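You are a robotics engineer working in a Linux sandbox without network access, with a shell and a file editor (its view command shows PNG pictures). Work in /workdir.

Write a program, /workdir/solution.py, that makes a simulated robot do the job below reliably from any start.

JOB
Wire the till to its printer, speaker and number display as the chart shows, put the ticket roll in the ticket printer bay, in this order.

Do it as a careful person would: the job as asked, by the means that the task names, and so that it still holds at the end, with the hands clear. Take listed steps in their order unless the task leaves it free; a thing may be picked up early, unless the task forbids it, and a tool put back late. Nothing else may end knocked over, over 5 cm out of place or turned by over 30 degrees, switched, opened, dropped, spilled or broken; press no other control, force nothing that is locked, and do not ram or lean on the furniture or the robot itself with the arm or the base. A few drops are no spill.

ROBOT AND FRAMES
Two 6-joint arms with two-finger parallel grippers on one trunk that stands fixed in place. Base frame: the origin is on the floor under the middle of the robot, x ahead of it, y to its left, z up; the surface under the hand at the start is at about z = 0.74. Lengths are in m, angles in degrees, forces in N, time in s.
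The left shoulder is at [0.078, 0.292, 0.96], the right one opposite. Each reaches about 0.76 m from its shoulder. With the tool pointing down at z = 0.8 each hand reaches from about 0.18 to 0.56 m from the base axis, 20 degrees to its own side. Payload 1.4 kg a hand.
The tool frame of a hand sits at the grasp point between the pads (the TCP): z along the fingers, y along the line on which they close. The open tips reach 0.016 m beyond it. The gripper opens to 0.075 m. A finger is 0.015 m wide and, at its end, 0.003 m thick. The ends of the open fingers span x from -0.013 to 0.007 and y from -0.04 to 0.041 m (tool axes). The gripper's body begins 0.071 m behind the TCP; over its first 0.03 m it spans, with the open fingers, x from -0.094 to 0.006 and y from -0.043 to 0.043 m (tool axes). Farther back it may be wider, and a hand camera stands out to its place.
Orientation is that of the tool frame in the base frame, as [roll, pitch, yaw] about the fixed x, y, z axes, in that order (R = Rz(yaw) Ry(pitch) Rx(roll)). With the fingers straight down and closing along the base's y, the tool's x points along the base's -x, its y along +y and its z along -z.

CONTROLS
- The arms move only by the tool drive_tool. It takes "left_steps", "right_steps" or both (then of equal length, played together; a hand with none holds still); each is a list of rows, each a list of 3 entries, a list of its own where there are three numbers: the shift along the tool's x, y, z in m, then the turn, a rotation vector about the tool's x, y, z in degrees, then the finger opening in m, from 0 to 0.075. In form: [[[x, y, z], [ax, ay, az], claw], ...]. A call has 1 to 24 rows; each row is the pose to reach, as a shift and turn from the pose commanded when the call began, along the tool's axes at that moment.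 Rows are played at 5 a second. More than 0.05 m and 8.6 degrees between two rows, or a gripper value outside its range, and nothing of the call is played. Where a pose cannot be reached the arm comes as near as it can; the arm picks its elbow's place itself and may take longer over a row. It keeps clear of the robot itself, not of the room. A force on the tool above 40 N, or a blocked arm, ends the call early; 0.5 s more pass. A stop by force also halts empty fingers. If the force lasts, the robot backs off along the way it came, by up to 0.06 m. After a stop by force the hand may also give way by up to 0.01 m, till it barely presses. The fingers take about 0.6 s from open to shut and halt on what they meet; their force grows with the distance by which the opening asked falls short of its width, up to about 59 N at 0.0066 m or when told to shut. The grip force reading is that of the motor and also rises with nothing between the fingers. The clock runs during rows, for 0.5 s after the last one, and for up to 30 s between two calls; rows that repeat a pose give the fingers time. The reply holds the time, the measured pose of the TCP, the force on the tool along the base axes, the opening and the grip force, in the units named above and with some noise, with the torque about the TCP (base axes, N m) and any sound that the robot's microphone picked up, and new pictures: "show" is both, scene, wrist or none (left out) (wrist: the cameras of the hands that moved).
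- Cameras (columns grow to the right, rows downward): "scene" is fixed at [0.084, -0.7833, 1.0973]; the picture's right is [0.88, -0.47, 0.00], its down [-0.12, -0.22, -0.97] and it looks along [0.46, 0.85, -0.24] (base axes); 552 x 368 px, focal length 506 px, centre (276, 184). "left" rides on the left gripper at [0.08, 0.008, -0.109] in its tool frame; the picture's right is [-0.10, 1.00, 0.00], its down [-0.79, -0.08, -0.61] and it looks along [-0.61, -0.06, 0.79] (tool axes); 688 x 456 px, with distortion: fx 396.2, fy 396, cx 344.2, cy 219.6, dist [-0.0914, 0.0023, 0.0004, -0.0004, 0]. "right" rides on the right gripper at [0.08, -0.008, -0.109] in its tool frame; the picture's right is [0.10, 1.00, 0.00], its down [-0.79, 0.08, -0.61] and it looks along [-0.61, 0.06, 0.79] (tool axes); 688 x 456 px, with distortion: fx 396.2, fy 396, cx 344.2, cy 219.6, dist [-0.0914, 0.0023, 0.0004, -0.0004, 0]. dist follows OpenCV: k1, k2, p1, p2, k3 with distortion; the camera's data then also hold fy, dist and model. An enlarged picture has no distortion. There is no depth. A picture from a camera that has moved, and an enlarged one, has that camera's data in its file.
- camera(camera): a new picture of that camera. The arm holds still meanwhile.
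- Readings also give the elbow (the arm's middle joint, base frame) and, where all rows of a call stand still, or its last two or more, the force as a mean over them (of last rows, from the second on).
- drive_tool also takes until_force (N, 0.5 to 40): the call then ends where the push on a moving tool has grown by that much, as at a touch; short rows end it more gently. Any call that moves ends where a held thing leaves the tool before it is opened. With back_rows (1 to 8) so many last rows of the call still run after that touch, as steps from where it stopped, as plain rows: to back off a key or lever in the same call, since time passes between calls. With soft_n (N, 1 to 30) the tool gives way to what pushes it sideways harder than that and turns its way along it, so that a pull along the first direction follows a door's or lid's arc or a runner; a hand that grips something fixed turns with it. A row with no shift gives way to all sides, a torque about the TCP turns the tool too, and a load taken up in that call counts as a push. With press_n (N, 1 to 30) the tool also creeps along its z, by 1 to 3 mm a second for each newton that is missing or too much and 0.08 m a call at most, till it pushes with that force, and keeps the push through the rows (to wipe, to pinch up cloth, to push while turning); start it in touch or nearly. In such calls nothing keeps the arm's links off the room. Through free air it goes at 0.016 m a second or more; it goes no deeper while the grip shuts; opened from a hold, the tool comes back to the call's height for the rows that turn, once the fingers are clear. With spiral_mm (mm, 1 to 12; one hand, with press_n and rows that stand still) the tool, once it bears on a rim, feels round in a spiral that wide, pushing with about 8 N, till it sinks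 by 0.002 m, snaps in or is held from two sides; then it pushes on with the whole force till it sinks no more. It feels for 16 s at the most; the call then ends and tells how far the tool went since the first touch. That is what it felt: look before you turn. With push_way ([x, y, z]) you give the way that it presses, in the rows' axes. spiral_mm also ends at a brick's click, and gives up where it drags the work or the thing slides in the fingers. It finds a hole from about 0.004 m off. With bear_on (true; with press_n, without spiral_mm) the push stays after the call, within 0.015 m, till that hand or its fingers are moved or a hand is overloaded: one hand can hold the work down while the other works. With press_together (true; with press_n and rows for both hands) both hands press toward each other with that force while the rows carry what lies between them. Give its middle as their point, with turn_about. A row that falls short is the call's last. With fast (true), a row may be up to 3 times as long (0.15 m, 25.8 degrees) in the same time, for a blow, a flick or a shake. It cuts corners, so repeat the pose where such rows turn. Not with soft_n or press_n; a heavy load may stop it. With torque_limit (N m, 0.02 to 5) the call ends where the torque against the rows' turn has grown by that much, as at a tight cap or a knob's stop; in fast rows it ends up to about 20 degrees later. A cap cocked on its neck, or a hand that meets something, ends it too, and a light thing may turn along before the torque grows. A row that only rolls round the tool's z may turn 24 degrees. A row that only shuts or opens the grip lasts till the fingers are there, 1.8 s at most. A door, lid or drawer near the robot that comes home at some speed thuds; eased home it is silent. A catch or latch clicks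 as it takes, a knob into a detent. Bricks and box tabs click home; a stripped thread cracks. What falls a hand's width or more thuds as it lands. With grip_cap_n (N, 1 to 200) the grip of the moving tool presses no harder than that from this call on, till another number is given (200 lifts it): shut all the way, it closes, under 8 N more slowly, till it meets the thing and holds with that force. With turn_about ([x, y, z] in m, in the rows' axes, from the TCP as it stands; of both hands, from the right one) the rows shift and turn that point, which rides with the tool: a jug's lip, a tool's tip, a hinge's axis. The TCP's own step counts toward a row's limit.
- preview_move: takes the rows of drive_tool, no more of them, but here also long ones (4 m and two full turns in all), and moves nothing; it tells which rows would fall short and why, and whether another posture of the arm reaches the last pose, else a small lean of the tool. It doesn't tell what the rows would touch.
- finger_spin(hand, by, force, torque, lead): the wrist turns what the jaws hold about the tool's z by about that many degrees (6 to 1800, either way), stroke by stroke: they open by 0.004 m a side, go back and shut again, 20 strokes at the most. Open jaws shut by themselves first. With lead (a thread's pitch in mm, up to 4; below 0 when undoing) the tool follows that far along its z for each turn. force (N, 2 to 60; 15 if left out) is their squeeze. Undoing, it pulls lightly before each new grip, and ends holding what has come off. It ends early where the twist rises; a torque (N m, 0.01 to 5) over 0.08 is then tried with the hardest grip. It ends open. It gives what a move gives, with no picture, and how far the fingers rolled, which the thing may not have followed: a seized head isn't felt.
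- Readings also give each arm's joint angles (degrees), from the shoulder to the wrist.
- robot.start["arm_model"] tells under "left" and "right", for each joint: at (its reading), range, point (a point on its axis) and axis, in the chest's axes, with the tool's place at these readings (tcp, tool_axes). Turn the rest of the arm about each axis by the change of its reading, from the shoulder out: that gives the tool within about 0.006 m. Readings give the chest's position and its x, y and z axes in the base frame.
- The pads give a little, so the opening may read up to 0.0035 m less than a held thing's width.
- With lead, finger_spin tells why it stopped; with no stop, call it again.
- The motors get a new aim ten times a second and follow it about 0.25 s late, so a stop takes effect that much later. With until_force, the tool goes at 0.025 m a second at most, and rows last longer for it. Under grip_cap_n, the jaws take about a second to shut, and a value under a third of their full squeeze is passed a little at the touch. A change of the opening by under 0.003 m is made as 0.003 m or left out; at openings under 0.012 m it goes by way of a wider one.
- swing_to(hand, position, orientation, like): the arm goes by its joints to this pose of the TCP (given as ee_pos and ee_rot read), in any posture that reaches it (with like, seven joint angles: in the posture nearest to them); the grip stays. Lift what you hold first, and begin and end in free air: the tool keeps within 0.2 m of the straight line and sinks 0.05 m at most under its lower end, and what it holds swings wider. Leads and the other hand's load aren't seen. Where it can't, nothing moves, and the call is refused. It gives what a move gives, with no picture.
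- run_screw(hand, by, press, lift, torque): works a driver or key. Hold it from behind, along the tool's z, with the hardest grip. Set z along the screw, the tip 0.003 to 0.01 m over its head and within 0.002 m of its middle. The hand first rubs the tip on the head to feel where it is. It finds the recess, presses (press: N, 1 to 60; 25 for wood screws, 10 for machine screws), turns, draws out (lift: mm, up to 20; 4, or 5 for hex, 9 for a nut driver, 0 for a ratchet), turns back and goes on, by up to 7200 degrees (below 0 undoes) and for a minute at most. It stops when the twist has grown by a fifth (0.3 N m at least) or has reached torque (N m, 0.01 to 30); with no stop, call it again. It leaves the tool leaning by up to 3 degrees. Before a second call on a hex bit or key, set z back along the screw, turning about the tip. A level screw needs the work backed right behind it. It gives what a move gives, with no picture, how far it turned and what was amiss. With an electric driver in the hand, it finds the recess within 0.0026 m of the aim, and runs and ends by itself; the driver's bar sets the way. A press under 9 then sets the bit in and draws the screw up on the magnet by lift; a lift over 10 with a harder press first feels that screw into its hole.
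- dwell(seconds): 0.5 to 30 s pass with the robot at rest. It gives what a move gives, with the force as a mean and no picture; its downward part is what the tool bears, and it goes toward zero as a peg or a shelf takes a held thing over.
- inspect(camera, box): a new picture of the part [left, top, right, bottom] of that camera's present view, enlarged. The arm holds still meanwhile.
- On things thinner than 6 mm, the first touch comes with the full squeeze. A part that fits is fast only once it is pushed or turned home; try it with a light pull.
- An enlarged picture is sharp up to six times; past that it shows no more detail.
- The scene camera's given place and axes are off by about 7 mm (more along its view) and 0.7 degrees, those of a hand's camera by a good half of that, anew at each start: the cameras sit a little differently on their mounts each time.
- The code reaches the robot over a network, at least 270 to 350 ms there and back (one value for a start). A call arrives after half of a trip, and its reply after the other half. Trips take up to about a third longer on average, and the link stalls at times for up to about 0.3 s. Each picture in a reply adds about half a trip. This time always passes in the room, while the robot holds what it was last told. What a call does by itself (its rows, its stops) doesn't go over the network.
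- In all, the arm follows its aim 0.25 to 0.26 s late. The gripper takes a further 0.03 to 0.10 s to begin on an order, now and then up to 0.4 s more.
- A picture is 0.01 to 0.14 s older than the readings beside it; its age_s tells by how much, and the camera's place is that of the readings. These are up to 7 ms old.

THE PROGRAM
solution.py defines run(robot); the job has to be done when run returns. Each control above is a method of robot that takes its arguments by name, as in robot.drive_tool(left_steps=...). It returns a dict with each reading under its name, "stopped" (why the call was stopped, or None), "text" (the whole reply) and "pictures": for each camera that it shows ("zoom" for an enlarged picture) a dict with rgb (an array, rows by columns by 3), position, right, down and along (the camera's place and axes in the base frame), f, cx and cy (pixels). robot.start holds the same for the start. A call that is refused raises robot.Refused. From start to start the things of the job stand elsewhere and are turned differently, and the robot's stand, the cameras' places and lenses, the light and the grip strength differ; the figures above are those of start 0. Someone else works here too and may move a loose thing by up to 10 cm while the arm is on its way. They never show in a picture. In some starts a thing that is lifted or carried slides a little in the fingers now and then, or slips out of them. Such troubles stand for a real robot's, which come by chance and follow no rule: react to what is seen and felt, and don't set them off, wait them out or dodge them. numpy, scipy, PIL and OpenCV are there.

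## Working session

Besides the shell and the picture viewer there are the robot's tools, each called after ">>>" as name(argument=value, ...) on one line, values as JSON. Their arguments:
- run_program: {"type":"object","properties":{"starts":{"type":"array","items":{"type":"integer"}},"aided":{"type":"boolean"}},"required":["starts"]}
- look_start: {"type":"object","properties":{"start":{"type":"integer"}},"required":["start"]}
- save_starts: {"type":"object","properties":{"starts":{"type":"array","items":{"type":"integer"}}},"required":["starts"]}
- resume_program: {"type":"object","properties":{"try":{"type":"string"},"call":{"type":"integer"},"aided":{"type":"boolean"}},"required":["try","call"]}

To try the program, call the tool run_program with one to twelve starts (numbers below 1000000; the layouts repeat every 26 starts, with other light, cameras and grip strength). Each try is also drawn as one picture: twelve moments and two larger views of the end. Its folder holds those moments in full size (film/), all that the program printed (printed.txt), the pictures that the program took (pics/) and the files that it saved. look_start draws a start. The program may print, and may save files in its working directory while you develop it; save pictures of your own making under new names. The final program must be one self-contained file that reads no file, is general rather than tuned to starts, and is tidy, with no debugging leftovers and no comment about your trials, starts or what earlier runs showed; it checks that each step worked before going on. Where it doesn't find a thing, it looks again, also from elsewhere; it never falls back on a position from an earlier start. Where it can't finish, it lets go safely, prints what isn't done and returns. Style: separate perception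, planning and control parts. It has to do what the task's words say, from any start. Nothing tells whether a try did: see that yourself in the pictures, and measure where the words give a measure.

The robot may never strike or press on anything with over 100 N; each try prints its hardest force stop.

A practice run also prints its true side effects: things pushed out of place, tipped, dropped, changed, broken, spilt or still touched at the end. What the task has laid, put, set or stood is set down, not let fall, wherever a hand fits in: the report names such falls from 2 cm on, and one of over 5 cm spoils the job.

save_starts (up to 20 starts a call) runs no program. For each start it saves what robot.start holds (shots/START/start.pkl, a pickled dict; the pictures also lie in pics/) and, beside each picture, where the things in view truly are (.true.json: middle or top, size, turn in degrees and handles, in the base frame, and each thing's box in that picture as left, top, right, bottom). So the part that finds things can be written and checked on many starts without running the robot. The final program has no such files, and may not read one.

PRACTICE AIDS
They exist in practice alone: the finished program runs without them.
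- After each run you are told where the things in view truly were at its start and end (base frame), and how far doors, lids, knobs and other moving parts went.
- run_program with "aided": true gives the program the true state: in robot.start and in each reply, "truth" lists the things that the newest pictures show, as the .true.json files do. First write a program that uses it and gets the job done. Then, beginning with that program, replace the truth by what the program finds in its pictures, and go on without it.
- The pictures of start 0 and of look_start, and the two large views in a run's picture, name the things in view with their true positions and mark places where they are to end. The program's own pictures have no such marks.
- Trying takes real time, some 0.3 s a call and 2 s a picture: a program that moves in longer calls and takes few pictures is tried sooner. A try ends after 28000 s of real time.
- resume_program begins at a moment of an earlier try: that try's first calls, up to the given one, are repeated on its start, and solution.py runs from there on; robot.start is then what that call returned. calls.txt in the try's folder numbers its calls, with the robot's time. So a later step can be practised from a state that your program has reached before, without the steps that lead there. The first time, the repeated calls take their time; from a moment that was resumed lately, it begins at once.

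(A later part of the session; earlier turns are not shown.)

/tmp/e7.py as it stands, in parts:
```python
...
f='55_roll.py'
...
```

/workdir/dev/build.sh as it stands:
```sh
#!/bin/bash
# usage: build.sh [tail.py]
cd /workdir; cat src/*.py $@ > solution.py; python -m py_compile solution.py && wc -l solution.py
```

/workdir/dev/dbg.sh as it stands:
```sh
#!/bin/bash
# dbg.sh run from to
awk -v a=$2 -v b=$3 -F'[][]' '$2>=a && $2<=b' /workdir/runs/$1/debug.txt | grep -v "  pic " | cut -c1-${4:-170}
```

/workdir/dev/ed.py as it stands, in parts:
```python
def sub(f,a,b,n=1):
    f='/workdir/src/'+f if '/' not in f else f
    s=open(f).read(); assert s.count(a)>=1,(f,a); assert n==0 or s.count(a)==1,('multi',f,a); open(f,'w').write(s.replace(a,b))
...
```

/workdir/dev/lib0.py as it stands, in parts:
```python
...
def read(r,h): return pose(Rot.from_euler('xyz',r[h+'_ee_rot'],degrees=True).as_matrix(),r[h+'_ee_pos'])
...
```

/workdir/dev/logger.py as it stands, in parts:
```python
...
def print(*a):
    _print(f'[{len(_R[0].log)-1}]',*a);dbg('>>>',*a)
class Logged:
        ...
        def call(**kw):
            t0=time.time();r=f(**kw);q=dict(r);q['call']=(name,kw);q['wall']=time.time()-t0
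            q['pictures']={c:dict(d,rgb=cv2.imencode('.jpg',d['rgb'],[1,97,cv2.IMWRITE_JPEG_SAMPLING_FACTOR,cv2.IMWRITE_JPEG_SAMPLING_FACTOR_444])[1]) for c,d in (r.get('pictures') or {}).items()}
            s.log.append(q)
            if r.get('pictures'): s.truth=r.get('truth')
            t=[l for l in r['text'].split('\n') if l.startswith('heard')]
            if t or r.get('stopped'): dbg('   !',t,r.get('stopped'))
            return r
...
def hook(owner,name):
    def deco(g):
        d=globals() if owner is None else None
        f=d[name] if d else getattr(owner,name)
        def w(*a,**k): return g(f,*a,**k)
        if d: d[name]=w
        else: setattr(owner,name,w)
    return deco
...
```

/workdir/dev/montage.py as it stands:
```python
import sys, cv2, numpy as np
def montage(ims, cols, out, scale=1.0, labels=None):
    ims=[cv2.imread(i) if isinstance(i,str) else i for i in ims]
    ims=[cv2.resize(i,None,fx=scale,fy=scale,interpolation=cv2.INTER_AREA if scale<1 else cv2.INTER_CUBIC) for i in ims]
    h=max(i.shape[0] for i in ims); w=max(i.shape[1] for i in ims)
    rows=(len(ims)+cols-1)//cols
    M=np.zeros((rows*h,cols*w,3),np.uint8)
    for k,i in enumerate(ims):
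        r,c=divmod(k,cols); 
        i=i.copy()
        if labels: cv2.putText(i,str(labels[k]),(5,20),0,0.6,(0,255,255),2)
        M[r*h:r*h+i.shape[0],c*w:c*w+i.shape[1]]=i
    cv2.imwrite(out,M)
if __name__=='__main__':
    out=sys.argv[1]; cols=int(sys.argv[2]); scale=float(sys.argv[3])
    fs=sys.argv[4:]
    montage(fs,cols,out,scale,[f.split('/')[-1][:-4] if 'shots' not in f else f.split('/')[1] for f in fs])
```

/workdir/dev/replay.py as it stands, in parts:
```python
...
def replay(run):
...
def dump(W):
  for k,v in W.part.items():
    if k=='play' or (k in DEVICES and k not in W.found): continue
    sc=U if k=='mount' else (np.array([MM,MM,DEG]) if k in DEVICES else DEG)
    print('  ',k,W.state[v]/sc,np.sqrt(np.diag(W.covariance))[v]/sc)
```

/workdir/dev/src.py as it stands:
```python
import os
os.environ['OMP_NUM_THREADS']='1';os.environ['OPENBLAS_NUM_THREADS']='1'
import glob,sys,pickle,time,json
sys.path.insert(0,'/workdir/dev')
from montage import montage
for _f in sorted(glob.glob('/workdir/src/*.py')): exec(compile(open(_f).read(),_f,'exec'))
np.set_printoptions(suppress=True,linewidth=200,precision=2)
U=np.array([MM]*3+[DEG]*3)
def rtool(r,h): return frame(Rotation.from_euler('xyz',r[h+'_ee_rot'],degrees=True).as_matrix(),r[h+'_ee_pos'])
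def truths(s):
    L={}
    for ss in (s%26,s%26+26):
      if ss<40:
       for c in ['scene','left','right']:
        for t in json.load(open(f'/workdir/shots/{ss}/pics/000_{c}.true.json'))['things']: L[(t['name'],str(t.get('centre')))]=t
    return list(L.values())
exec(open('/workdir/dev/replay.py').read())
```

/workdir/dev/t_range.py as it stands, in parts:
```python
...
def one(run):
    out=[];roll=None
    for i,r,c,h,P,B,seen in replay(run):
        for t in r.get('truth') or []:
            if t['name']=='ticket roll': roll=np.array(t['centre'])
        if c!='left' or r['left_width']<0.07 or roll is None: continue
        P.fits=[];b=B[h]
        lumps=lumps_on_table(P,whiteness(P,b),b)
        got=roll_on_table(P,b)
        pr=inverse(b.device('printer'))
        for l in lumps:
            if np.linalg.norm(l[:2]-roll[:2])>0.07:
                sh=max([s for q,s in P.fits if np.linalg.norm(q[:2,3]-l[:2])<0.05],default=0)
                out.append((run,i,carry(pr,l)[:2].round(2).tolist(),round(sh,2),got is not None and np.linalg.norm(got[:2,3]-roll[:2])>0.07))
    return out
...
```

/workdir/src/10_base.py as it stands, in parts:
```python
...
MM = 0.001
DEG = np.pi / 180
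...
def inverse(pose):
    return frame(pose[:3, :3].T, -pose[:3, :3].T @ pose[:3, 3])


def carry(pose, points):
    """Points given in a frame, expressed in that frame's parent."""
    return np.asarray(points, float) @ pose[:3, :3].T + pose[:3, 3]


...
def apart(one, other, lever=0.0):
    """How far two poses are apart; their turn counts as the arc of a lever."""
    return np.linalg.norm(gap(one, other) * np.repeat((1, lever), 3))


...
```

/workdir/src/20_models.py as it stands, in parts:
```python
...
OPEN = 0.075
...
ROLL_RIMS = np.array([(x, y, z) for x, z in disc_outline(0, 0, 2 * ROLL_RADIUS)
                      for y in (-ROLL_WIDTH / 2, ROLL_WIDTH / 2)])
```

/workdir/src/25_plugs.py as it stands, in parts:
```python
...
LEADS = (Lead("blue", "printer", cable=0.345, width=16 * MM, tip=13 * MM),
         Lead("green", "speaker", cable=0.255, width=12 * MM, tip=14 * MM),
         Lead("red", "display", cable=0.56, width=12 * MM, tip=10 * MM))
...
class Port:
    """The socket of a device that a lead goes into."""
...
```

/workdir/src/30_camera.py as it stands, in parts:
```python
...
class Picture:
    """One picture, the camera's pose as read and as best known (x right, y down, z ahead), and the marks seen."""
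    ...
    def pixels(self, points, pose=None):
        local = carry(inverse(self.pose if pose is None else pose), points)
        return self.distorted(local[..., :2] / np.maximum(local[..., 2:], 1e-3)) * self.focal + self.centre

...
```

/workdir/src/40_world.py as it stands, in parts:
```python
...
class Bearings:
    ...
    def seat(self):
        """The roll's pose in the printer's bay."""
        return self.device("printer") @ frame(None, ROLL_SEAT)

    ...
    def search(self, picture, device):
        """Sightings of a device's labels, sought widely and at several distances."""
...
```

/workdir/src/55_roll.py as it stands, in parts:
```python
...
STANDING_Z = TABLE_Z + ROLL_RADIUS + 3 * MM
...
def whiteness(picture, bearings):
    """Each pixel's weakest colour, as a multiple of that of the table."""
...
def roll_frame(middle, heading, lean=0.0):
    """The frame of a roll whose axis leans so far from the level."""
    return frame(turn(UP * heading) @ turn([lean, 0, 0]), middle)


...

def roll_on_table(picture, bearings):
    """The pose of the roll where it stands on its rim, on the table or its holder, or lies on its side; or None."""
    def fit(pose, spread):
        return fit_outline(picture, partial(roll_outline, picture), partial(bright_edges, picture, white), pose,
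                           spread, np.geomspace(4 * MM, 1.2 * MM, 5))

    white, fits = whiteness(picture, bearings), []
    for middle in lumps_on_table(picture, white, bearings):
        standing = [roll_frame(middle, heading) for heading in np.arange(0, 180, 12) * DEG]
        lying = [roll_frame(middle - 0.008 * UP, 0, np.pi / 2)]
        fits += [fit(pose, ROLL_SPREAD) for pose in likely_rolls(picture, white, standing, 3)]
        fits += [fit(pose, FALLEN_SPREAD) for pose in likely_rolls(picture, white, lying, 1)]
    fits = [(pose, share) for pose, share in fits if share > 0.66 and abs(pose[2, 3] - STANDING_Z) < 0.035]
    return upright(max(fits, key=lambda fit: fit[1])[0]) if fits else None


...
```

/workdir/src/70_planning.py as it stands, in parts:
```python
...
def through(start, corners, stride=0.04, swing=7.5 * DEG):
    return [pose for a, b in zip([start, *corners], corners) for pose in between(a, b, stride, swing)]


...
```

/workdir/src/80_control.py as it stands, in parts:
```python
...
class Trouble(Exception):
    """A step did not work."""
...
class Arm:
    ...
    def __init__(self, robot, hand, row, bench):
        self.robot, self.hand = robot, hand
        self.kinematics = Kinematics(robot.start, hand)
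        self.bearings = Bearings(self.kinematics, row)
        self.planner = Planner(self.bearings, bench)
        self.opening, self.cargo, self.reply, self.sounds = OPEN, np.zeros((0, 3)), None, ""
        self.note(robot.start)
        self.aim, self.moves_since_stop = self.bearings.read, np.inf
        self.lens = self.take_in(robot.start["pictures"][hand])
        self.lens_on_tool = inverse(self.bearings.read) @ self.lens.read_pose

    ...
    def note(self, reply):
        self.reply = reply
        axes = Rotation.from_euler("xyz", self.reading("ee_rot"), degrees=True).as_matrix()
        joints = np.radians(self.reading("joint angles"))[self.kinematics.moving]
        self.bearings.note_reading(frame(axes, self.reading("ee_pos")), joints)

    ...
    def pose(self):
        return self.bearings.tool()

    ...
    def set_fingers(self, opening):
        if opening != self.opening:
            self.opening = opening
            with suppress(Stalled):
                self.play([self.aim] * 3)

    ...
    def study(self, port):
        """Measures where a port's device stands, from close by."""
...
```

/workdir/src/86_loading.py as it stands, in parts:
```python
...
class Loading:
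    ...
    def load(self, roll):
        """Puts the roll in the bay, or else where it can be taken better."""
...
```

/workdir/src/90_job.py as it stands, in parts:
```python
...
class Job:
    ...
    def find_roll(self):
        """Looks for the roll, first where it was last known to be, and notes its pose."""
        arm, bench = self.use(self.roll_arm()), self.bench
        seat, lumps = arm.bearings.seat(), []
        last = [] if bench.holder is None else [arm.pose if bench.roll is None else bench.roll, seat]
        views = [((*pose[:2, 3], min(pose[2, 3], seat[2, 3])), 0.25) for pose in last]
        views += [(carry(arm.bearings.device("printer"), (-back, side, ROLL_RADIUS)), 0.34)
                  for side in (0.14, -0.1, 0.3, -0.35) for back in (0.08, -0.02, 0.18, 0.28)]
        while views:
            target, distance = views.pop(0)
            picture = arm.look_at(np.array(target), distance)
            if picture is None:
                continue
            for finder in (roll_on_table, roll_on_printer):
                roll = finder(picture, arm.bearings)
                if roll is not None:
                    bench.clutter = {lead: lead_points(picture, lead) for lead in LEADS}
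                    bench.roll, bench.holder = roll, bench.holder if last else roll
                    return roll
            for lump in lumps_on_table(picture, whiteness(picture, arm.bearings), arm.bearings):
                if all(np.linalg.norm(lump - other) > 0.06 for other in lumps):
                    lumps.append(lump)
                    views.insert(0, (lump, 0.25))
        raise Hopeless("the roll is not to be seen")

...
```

```bash
cat /tmp/bash_jobs.1000/ff8889b1080e/stdout | tail -70; tail -5 /tmp/bash_jobs.1000/ff8889b1080e/stderr
```

```text
src/20_models.py:138:TABLE_TOP = (-0.27, 0.1, -0.75, 0.33, -0.01, 0.06)
src/55_roll.py:19:    bare = (box_distance(carry(inverse(bearings.device("printer")), points), TABLE_TOP) < 0) \
src/55_roll.py:100:            if box_distance(carry(to_printer, middle), TABLE_TOP) < 0.05 and not bearings.hides(eye, middle)]
2
85
60 1421
('035_start102', 330, [0.2, -0.52], np.float64(0.57), False)
('035_start103', 367, [0.19, 0.29], np.float64(0.62), np.False_)
('035_start104', 293, [0.2, 0.27], np.float64(0.58), np.False_)
('035_start105', 5, [0.22, 0.24], np.float64(0.73), np.False_)
('036_start101', 319, [0.18, 0.27], np.float64(0.59), np.False_)
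('036_start103', 368, [0.19, 0.29], np.float64(0.66), np.False_)
('036_start105', 5, [0.22, 0.24], np.float64(0.76), np.False_)
('036_start13', 331, [0.17, 0.42], np.float64(0.72), np.False_)
('036_start62', 355, [0.17, 0.29], np.float64(0.67), np.True_)
('036_start99', 294, [-0.06, 0.42], np.float64(0.62), False)
('037_start110', 3, [0.23, 0.24], np.float64(0.57), np.False_)
('037_start113', 8, [0.32, -0.06], np.float64(0.64), False)
('037_start114', 313, [0.19, 0.29], np.float64(0.67), np.True_)
('037_start114', 316, [0.18, 0.29], np.float64(0.73), np.False_)
('037_start115', 5, [0.19, 0.24], np.float64(0.56), np.False_)
('038_start121', 11, [0.29, 0.19], np.float64(0.68), np.False_)
('038_start121', 14, [0.33, -0.03], np.float64(0.6), False)
('038_start121', 14, [0.34, -0.07], np.float64(0.6), False)
('038_start125', 310, [-0.07, 0.4], np.float64(0.58), False)
('038_start129', 8, [0.32, -0.04], np.float64(0.6), False)
('038_start130', 296, [0.2, 0.26], np.float64(0.64), np.False_)
('040_start136', 3, [0.23, 0.24], np.float64(0.59), np.False_)
('040_start140', 3, [0.31, 0.26], np.float64(0.56), False)
('040_start140', 344, [0.18, 0.29], np.float64(0.64), False)
('040_start140', 347, [0.18, 0.29], np.float64(0.64), np.False_)
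('040_start142', 8, [0.12, 0.27], np.float64(0.56), False)
('040_start142', 8, [0.11, 0.23], np.float64(0.56), False)
('040_start142', 11, [0.12, 0.28], np.float64(0.73), np.True_)
('040_start142', 326, [0.2, 0.29], np.float64(0.65), False)
('040_start142', 332, [0.18, 0.28], np.float64(0.65), np.False_)
('040_start143', 17, [0.33, -0.04], np.float64(0.62), False)

real	18m22.613s
user	33m23.344s
sys	0m14.901s
```

```bash
cd /workdir && grep -h "roll_on_table (" runs/03[3-9]_*/debug.txt runs/040_*/debug.txt | python -c "
import sys,re,numpy as np
S=[]
for l in sys.stdin:
    m=re.search(r'\)\) \[([0-9. ]+)\]',l)
    if m: S.append(max(map(float,m[1].split())))
S=np.sort(S);print(len(S),S[:30],np.percentile(S,[10,25,50]))"; grep -h "roll_on_table (" runs/040_*/debug.txt | head -3 | cut -c1-250; grep -l "left the tool" runs/0[23][0-9]_*/printed.txt runs/04*/printed.txt | wc -l
```

```text
170 [66. 66. 68. 71. 72. 73. 73. 74. 74. 75. 76. 77. 78. 79. 79. 79. 79. 79.
 80. 81. 81. 81. 82. 82. 83. 83. 83. 83. 84. 84.] [79. 88. 94.]
[5]   roll_on_table ('(450,442,773.1,h43)', 'lean 0', array([-128.1,  113.8,  -75.9])) [90. 43. 90. 23.] [([0.448, 0.442, 0.773], 132.0, 2)]
[301]   roll_on_table ('(449,442,773.8,h42)', 'lean 0', array([-87.4, 131.8, -75.2])) [86. 86. 36. 27.] [([0.448, 0.442, 0.773], 132.0, 2)]
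[11]   roll_on_table ('(329,220,768.9,h23)', 'lean 0', array([-213.4,  157.6,  -80.1])) [100.  71.  22.  32.] [([0.332, 0.216, 0.773], -68.0, 2)]
11
```

```bash
cd /workdir && cat > dev/t_range2.py <<'E'
exec(open('/workdir/dev/t_range.py').read().split('def one')[0])
import copy
def one(run):
    out=[];roll=None
    for i,r,c,h,P,B,seen in replay(run):
        for t in r.get('truth') or []:
            if t['name']=='ticket roll': roll=np.array(t['centre'])
        if c!='left' or r['left_width']<0.07 or roll is None or 25<i<270: continue
        P.fits=[];b=B[h]
        got=roll_on_table(P,b)
        if any(s>0.55 for q,s in P.fits):
            out.append((run,i,r['pictures'][c],P.pose.copy(),copy.deepcopy(b),roll,P.fits))
    return out
runs='035_start103 035_start105 036_start103 036_start105 036_start13 036_start62 037_start114 037_start113 038_start121 038_start130 040_start140 040_start142 036_start99 036_start101'.split()
with Pool(2) as p: res=sum(p.map(one,runs,1),[])
pickle.dump(res,open('/workdir/dev/range2.pkl','wb'));print(len(res))
E
time python dev/t_range2.py
```

```text
85
real	3m56.477s
user	7m35.235s
sys	0m4.304s
```

```bash
cd /workdir && cat > dev/t_range3.py <<'E'
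exec(open('/workdir/dev/src.py').read())
res=pickle.load(open('/workdir/dev/range2.pkl','rb'))
def plainness(P,white,pose):
    px=P.pixels(carry(pose,ROLL_RIMS*0.8))
    mask=np.zeros(white.shape,np.uint8);cv2.fillConvexPoly(mask,cv2.convexHull(px.astype(np.int32)),1)
    rough=np.abs(np.log(white/cv2.GaussianBlur(white,(0,0),2)))
    return [np.percentile(rough[mask>0],q)*100 for q in (50,65,80)] if mask.any() else [0,0,0]
T,F=[],[];ims=[]
for run,i,d,pose,b,roll,fits in res:
    P=Picture(d);P.pose=pose;white=whiteness(P,b)
    groups={}
    for q,s in fits:
        if s>0.55:
            k=np.linalg.norm(q[:2,3]-roll[:2])<0.07
            if k not in groups or s>groups[k][1]: groups[k]=(q,s)
    for k,(q,s) in groups.items():
        r=(run,i,round(s,2),round(np.linalg.norm(q[:3,3]-pose[:3,3]),2),np.round(plainness(P,white,q),1).tolist(),round(q[2,3],3))
        (T if k else F).append(r)
print('TRUE');[print(r) for r in sorted(T,key=lambda r:-r[4][0])[:16]]
print('FALSE');[print(r) for r in sorted(F,key=lambda r:r[4][0])]
E
python dev/t_range3.py | sed 's/np.float64//g'
```

```text
TRUE
('035_start105', 5, (0.84), (0.4), [1.2000000476837158, 3.200000047683716, 8.600000381469727], (0.768))
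('036_start105', 5, (0.84), (0.4), [1.2000000476837158, 3.200000047683716, 8.600000381469727], (0.768))
('035_start103', 0, (0.94), (0.49), [0.8999999761581421, 1.5, 4.199999809265137], (0.756))
('036_start103', 0, (0.94), (0.49), [0.8999999761581421, 1.5, 4.199999809265137], (0.756))
('035_start103', 5, (1.0), (0.4), [0.800000011920929, 1.2000000476837158, 3.700000047683716], (0.763))
('035_start103', 11, (0.86), (0.35), [0.800000011920929, 1.2000000476837158, 2.5999999046325684], (0.772))
('036_start103', 11, (0.87), (0.35), [0.800000011920929, 1.2000000476837158, 2.700000047683716], (0.772))
('040_start142', 0, (0.89), (0.42), [0.800000011920929, 2.5, 6.099999904632568], (0.772))
('035_start105', 0, (0.95), (0.48), [0.699999988079071, 1.2000000476837158, 3.799999952316284], (0.762))
('036_start103', 5, (1.0), (0.4), [0.699999988079071, 1.2000000476837158, 3.799999952316284], (0.763))
('036_start105', 0, (0.95), (0.48), [0.699999988079071, 1.2000000476837158, 3.799999952316284], (0.762))
('037_start114', 11, (0.95), (0.33), [0.699999988079071, 1.100000023841858, 1.7999999523162842], (0.783))
('036_start99', 0, (0.59), (0.48), [0.699999988079071, 1.7999999523162842, 6.900000095367432], (0.784))
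('036_start103', 364, (1.0), (0.25), [0.6000000238418579, 0.800000011920929, 1.2000000476837158], (0.775))
('036_start13', 11, (0.97), (0.35), [0.6000000238418579, 0.8999999761581421, 2.0], (0.779))
('036_start13', 331, (0.74), (0.18), [0.6000000238418579, 0.8999999761581421, 1.2000000476837158], (0.773))
FALSE
('038_start121', 11, (0.68), (0.6), [0.6000000238418579, 0.8999999761581421, 1.399999976158142], (0.756))
('036_start99', 294, (0.62), (0.45), [0.699999988079071, 1.0, 1.7000000476837158], (0.766))
('036_start13', 331, (0.71), (0.71), [0.8999999761581421, 1.2000000476837158, 2.0999999046325684], (0.768))
('037_start113', 8, (0.64), (0.68), [0.8999999761581421, 1.899999976158142, 4.400000095367432], (0.773))
('038_start121', 14, (0.6), (0.69), [1.0, 1.5, 2.200000047683716], (0.763))
('037_start114', 313, (0.67), (0.51), [2.4000000953674316, 3.5999999046325684, 5.300000190734863], (0.772))
('037_start114', 316, (0.7), (0.47), [2.700000047683716, 3.799999952316284, 5.599999904632568], (0.787))
('040_start142', 326, (0.65), (0.35), [2.700000047683716, 4.400000095367432, 6.5], (0.774))
('040_start142', 332, (0.64), (0.49), [2.9000000953674316, 4.300000190734863, 6.099999904632568], (0.774))
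('040_start140', 344, (0.64), (0.52), [3.0, 4.599999904632568, 6.699999809265137], (0.77))
('036_start101', 319, (0.59), (0.49), [3.0, 4.199999809265137, 5.800000190734863], (0.777))
('040_start142', 11, (0.73), (0.25), [3.0999999046325684, 4.400000095367432, 6.400000095367432], (0.778))
('036_start103', 368, (0.65), (0.34), [3.200000047683716, 4.800000190734863, 7.099999904632568], (0.78))
('040_start140', 347, (0.64), (0.51), [3.200000047683716, 4.599999904632568, 6.5], (0.774))
('035_start103', 367, (0.62), (0.33), [3.299999952316284, 5.0, 7.5], (0.781))
('035_start105', 5, (0.73), (0.57), [3.5999999046325684, 5.099999904632568, 7.099999904632568], (0.767))
('036_start105', 5, (0.76), (0.57), [3.5999999046325684, 4.900000095367432, 6.800000190734863], (0.767))
('040_start140', 3, (0.56), (0.65), [3.9000000953674316, 5.199999809265137, 6.900000095367432], (0.777))
('036_start62', 355, (0.67), (0.52), [4.0, 5.400000095367432, 7.199999809265137], (0.757))
('040_start142', 8, (0.56), (0.43), [4.400000095367432, 6.099999904632568, 8.199999809265137], (0.768))
('038_start130', 296, (0.64), (0.46), [4.699999809265137, 6.0, 7.900000095367432], (0.768))
```

```bash
cd /workdir && cat dev/ed.py && python - <<'E'
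exec(open('dev/ed.py').read())
sub('src/20_models.py','TABLE_TOP = (-0.27, 0.1, -0.75, 0.33, -0.01, 0.06)','TABLE_TOP = (-0.27, 0.27, -0.75, 0.33, -0.01, 0.06)')
sub('src/55_roll.py','''def roll_on_table(picture, bearings):
''','''def is_plain(picture, white, roll):
    """Whether the picture shows a plain surface where the roll would be, rather than keys or print."""
    inside = np.zeros(white.shape, np.uint8)
    cv2.fillConvexPoly(inside, cv2.convexHull(picture.pixels(carry(roll, 0.8 * ROLL_RIMS)).astype(np.int32)), 1)
    roughness = np.abs(np.log(white / cv2.GaussianBlur(white, (0, 0), 2)))
    return inside.any() and np.median(roughness[inside > 0]) < 0.018


def roll_on_table(picture, bearings):
''')
sub('src/55_roll.py','''    fits = [(pose, share) for pose, share in fits if share > 0.66 and abs(pose[2, 3] - STANDING_Z) < 0.035]
''','''    fits = [(pose, share) for pose, share in fits if share > 0.66 and abs(pose[2, 3] - STANDING_Z) < 0.035
            and apart(pose, picture.pose) < 0.5 and is_plain(picture, white, pose)]
''')
sub('src/90_job.py','for back in (0.08, -0.02, 0.18, 0.28)]','for back in (0.08, -0.02, 0.18, 0.28, -0.18)]')
E
mkdir -p runs/tmp_1028 && cp runs/043_start1028/log.pkl runs/043_start1028/printed.txt runs/tmp_1028/ && dev/mkres.sh tmp_1028 307
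```

```text
def sub(f,a,b,n=1):
    f='/workdir/src/'+f if '/' not in f else f
    s=open(f).read(); assert s.count(a)>=1,(f,a); assert n==0 or s.count(a)==1,('multi',f,a); open(f,'w').write(s.replace(a,b))
def cut(f,a,b,new):
    "replace from a up to (not incl.) b; b=None: to end"
    f='/workdir/src/'+f if '/' not in f else f
    s=open(f).read(); assert s.count(a)==1,(f,a,s.count(a)); i=s.index(a); j=len(s) if b is None else s.index(b,i+1)
    open(f,'w').write(s[:i]+new+s[j:])
[('blue', 'till'), ('blue', 'printer'), ('green', 'speaker'), ('green', 'till'), ('red', 'display'), ('red', 'till')]
2492 solution.py
```

```bash
cd /workdir && cat > dev/x_roll.py <<'E'

@hook(Job,'wire')
def _(f,s,lead): return True
@hook(Job,'__init__')
def _(f,s,robot):
    f(s,robot);s.bench.holder=roll_frame((0.469,0.428,0.773),-31*DEG)
    s.arms[0].set_fingers(OPEN);s.arms[0].study(Port('printer',LEADS[0]));s.bench.roll=s.bench.holder
E
dev/mkres.sh tmp_1028 307 dev/x_roll.py
```

```text
[('blue', 'till'), ('blue', 'printer'), ('green', 'speaker'), ('green', 'till'), ('red', 'display'), ('red', 'till')]
2499 solution.py
```

>>> resume_program(try="042_start1028", call=309, aided=true)

```text
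start 1028: the program ran to its end; ended at 485 s after 44 calls; force stops 0; side effects: none; picture: runs/044_start1028/film.png
truly, at the start (base frame, m): blue lead middle [0.287, 0.283, 0.743]; blue plug middle [0.371, 0.186, 0.746], turned -97.0 degrees; blue plug middle [0.392, 0.355, 0.746], turned -97.0 degrees; green lead middle [0.298, -0.127, 0.743]; green plug middle [0.323, -0.029, 0.746], turned -54.0 degrees; green plug middle [0.399, -0.135, 0.746], turned -54.0 degrees; red lead middle [0.228, -0.098, 0.742]; red plug middle [0.373, 0.061, 0.746], turned -96.0 degrees; red plug middle [0.339, -0.283, 0.746], turned -96.0 degrees; ticket roll middle [0.468, 0.429, 0.773], turned 59.0 degrees; ticket printer bay top [0.534, 0.31, 0.82], turned -90.0 degrees; roll holder middle [0.469, 0.428, 0.745], turned 59.0 degrees; cream till middle [0.642, 0.065, 0.808], turned -87.0 degrees
truly, at the end (base frame, m): blue lead middle [0.376, 0.227, 0.767]; blue plug middle [0.464, 0.146, 0.785], turned -87.0 degrees; blue plug middle [0.474, 0.31, 0.785], turned -90.0 degrees; green lead middle [0.398, -0.113, 0.777]; green plug middle [0.475, -0.044, 0.785], turned -87.0 degrees; green plug middle [0.474, -0.18, 0.785], turned -90.0 degrees; red lead middle [0.345, -0.144, 0.757]; red plug middle [0.469, 0.036, 0.785], turned -87.0 degrees; red plug middle [0.472, -0.315, 0.785], turned -90.0 degrees; ticket roll middle [0.535, 0.31, 0.849], turned 90.0 degrees; ticket printer bay top [0.534, 0.31, 0.82], turned -90.0 degrees; roll holder middle [0.469, 0.426, 0.745], turned 59.0 degrees
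[44] The job is done.
[44] real time 82 cpu 14
```

```bash
cd /workdir && dev/dbg.sh 044_start1028 0 60 200
```

```text
[2] STUDY left the blue lead into the printer
[8]  device (485,309,740.0,h-0) off [ 0.  -0.   0.   0.3 -0.7  0.3] mount [ 1.8  1.1  0.6  0.2  0.  -0.3]
[11]   roll_on_table ('(715,409,768.2,h3)', 'lean 0', array([179.7, 104.4, -80.8])) [83. 62. 83. 24.] [([0.714, 0.413, 0.769], 93.0, 48)]
[14]   roll_on_table ('(714,409,772.3,h3)', 'lean 0', array([179. , 104.2, -76.7])) [33. 28. 23. 27. 97. 66. 77. 34.] [([0.714, 0.413, 0.769], 93.0, 48)]
[15] ROLL PICK (714,409,772.3,h3) lean 0 side tilt 50
[18]   roll near (715,409,772.4,h2) [ 0.4 -0.2  0.1  0.1 -0.  -0.1] [86.8 86.8] [([0.714, 0.413, 0.769], 93.0, 48)]
[20]   roll near (714,409,772.3,h2) [-0.1 -0.  -0.1  0.2 -0.  -0. ] [81.4 83.3] [([0.714, 0.413, 0.769], 93.0, 48)]
[22]   roll near (720,409,772.7,h1) [ 5.3 -0.   0.4  0.3  0.  -1.6] [50. 49.] [([0.714, 0.413, 0.769], 93.0, 48)]
[27]   bay True [ 0.7  0.9 -0.1  0.1 -0.1 -0. ]
[27]   held roll [-0.2  0.  -0.5] 2 1.00 (536,396,886.0,h179) [([0.537, 0.398, 0.884], 90.0, 73)]
[30]   bay True [ 0.5  0.5  0.2  0.  -0.   0.1]
[30]   held roll [ 0.1  0.  -0.2] 2 1.00 (532,307,883.3,h179) [([0.533, 0.31, 0.882], 89.0, 73)]
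[30]   roll at [-2.8 -0.1 34.3] held [ 0.9  0.  21.3] w 0.0435 f [3.4, -0.8, -0.3] tilt 25
[32]   bay True [-0.  -1.  -0.2 -0.   0.  -0.1]
[32]   held roll [-0.1  0.   0. ] 2 1.00 (534,307,886.2,h179) [([0.535, 0.311, 0.885], 90.0, 73)]
[32]   roll at [-0.7  0.8 37.2] held [ 0.8  0.  21.3] w 0.0435 f [-2.6, 1.1, -0.9] tilt 25
[33]   roll at [-0.  -0.5 12.3] held [ 0.8  0.  21.3] w 0.0435 f [0.9, 0.6, 0.6] tilt 25
[34]   roll at [-0.2 -0.2  0.7] held [ 0.8  0.  21.3] w 0.0435 f [1.5, 0.4, 8.5] tilt 25
[39]   roll_on_table None [] [([0.535, 0.31, 0.849], 90.0, 71)]
[39]   roll_on_printer ('(531,306,854.0,h179)', 'lean 0', array([-3.6, -0. ,  5. ])) [98. 98. 98. 98. 98. 98. 49. 41. 47. 50. 99. 59.] [([0.535, 0.31, 0.849], 90.0, 71)]
[42]   roll_on_table None [] [([0.535, 0.31, 0.849], 90.0, 71)]
[42]   roll_on_printer ('(531,306,854.6,h-1)', 'lean 0', array([-3.6,  0.2,  5.6])) [98. 98. 98. 98. 98. 98. 45. 43. 48. 50. 66. 50.] [([0.535, 0.31, 0.849], 90.0, 71)]
[44] >>> The job is done.
[44] >>> real time 82 cpu 14
```

```bash
cd /workdir && cat > dev/x_drop.py <<'E'

import random
_D={'n':None,'left':1}
@hook(Job,'wire')
def _(f,s,lead): return True
@hook(Arm,'play')
def _(f,s,aims,**k):
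    if len(s.cargo)==len(ROLL_RIMS) and _D['left'] and not k and s.opening==0:
        if _D['n'] is None: _D['n']=random.SystemRandom().randint(5,26)
        if len(aims)>=_D['n']:
            part=aims[:_D['n']];_D['left']=0
            rows=s.rows(through(s.aim,part,0.048,8.3*DEG))[s.hand+'_steps']
            rows=rows[:22];rows+=[list(rows[-1])];rows[-1][2]=0.06
            if len(rows)>2: rows[-2][2]=0.06
            r=s.call('drive_tool',**{s.hand+'_steps':rows});s.note(s.call('dwell',seconds=1.0));s.aim=s.bearings.read;s.moves_since_stop=0;s.opening=0.06
            print('DROP at',np.round(carry(inverse(s.bearings.seat()),s.pose[:3,3])/MM))
            raise Trouble('dropped')
        _D['n']-=len(aims)
    return f(s,aims,**k)
E
dev/build.sh dev/logger.py dev/x_drop.py
```

```text
2500 solution.py
```

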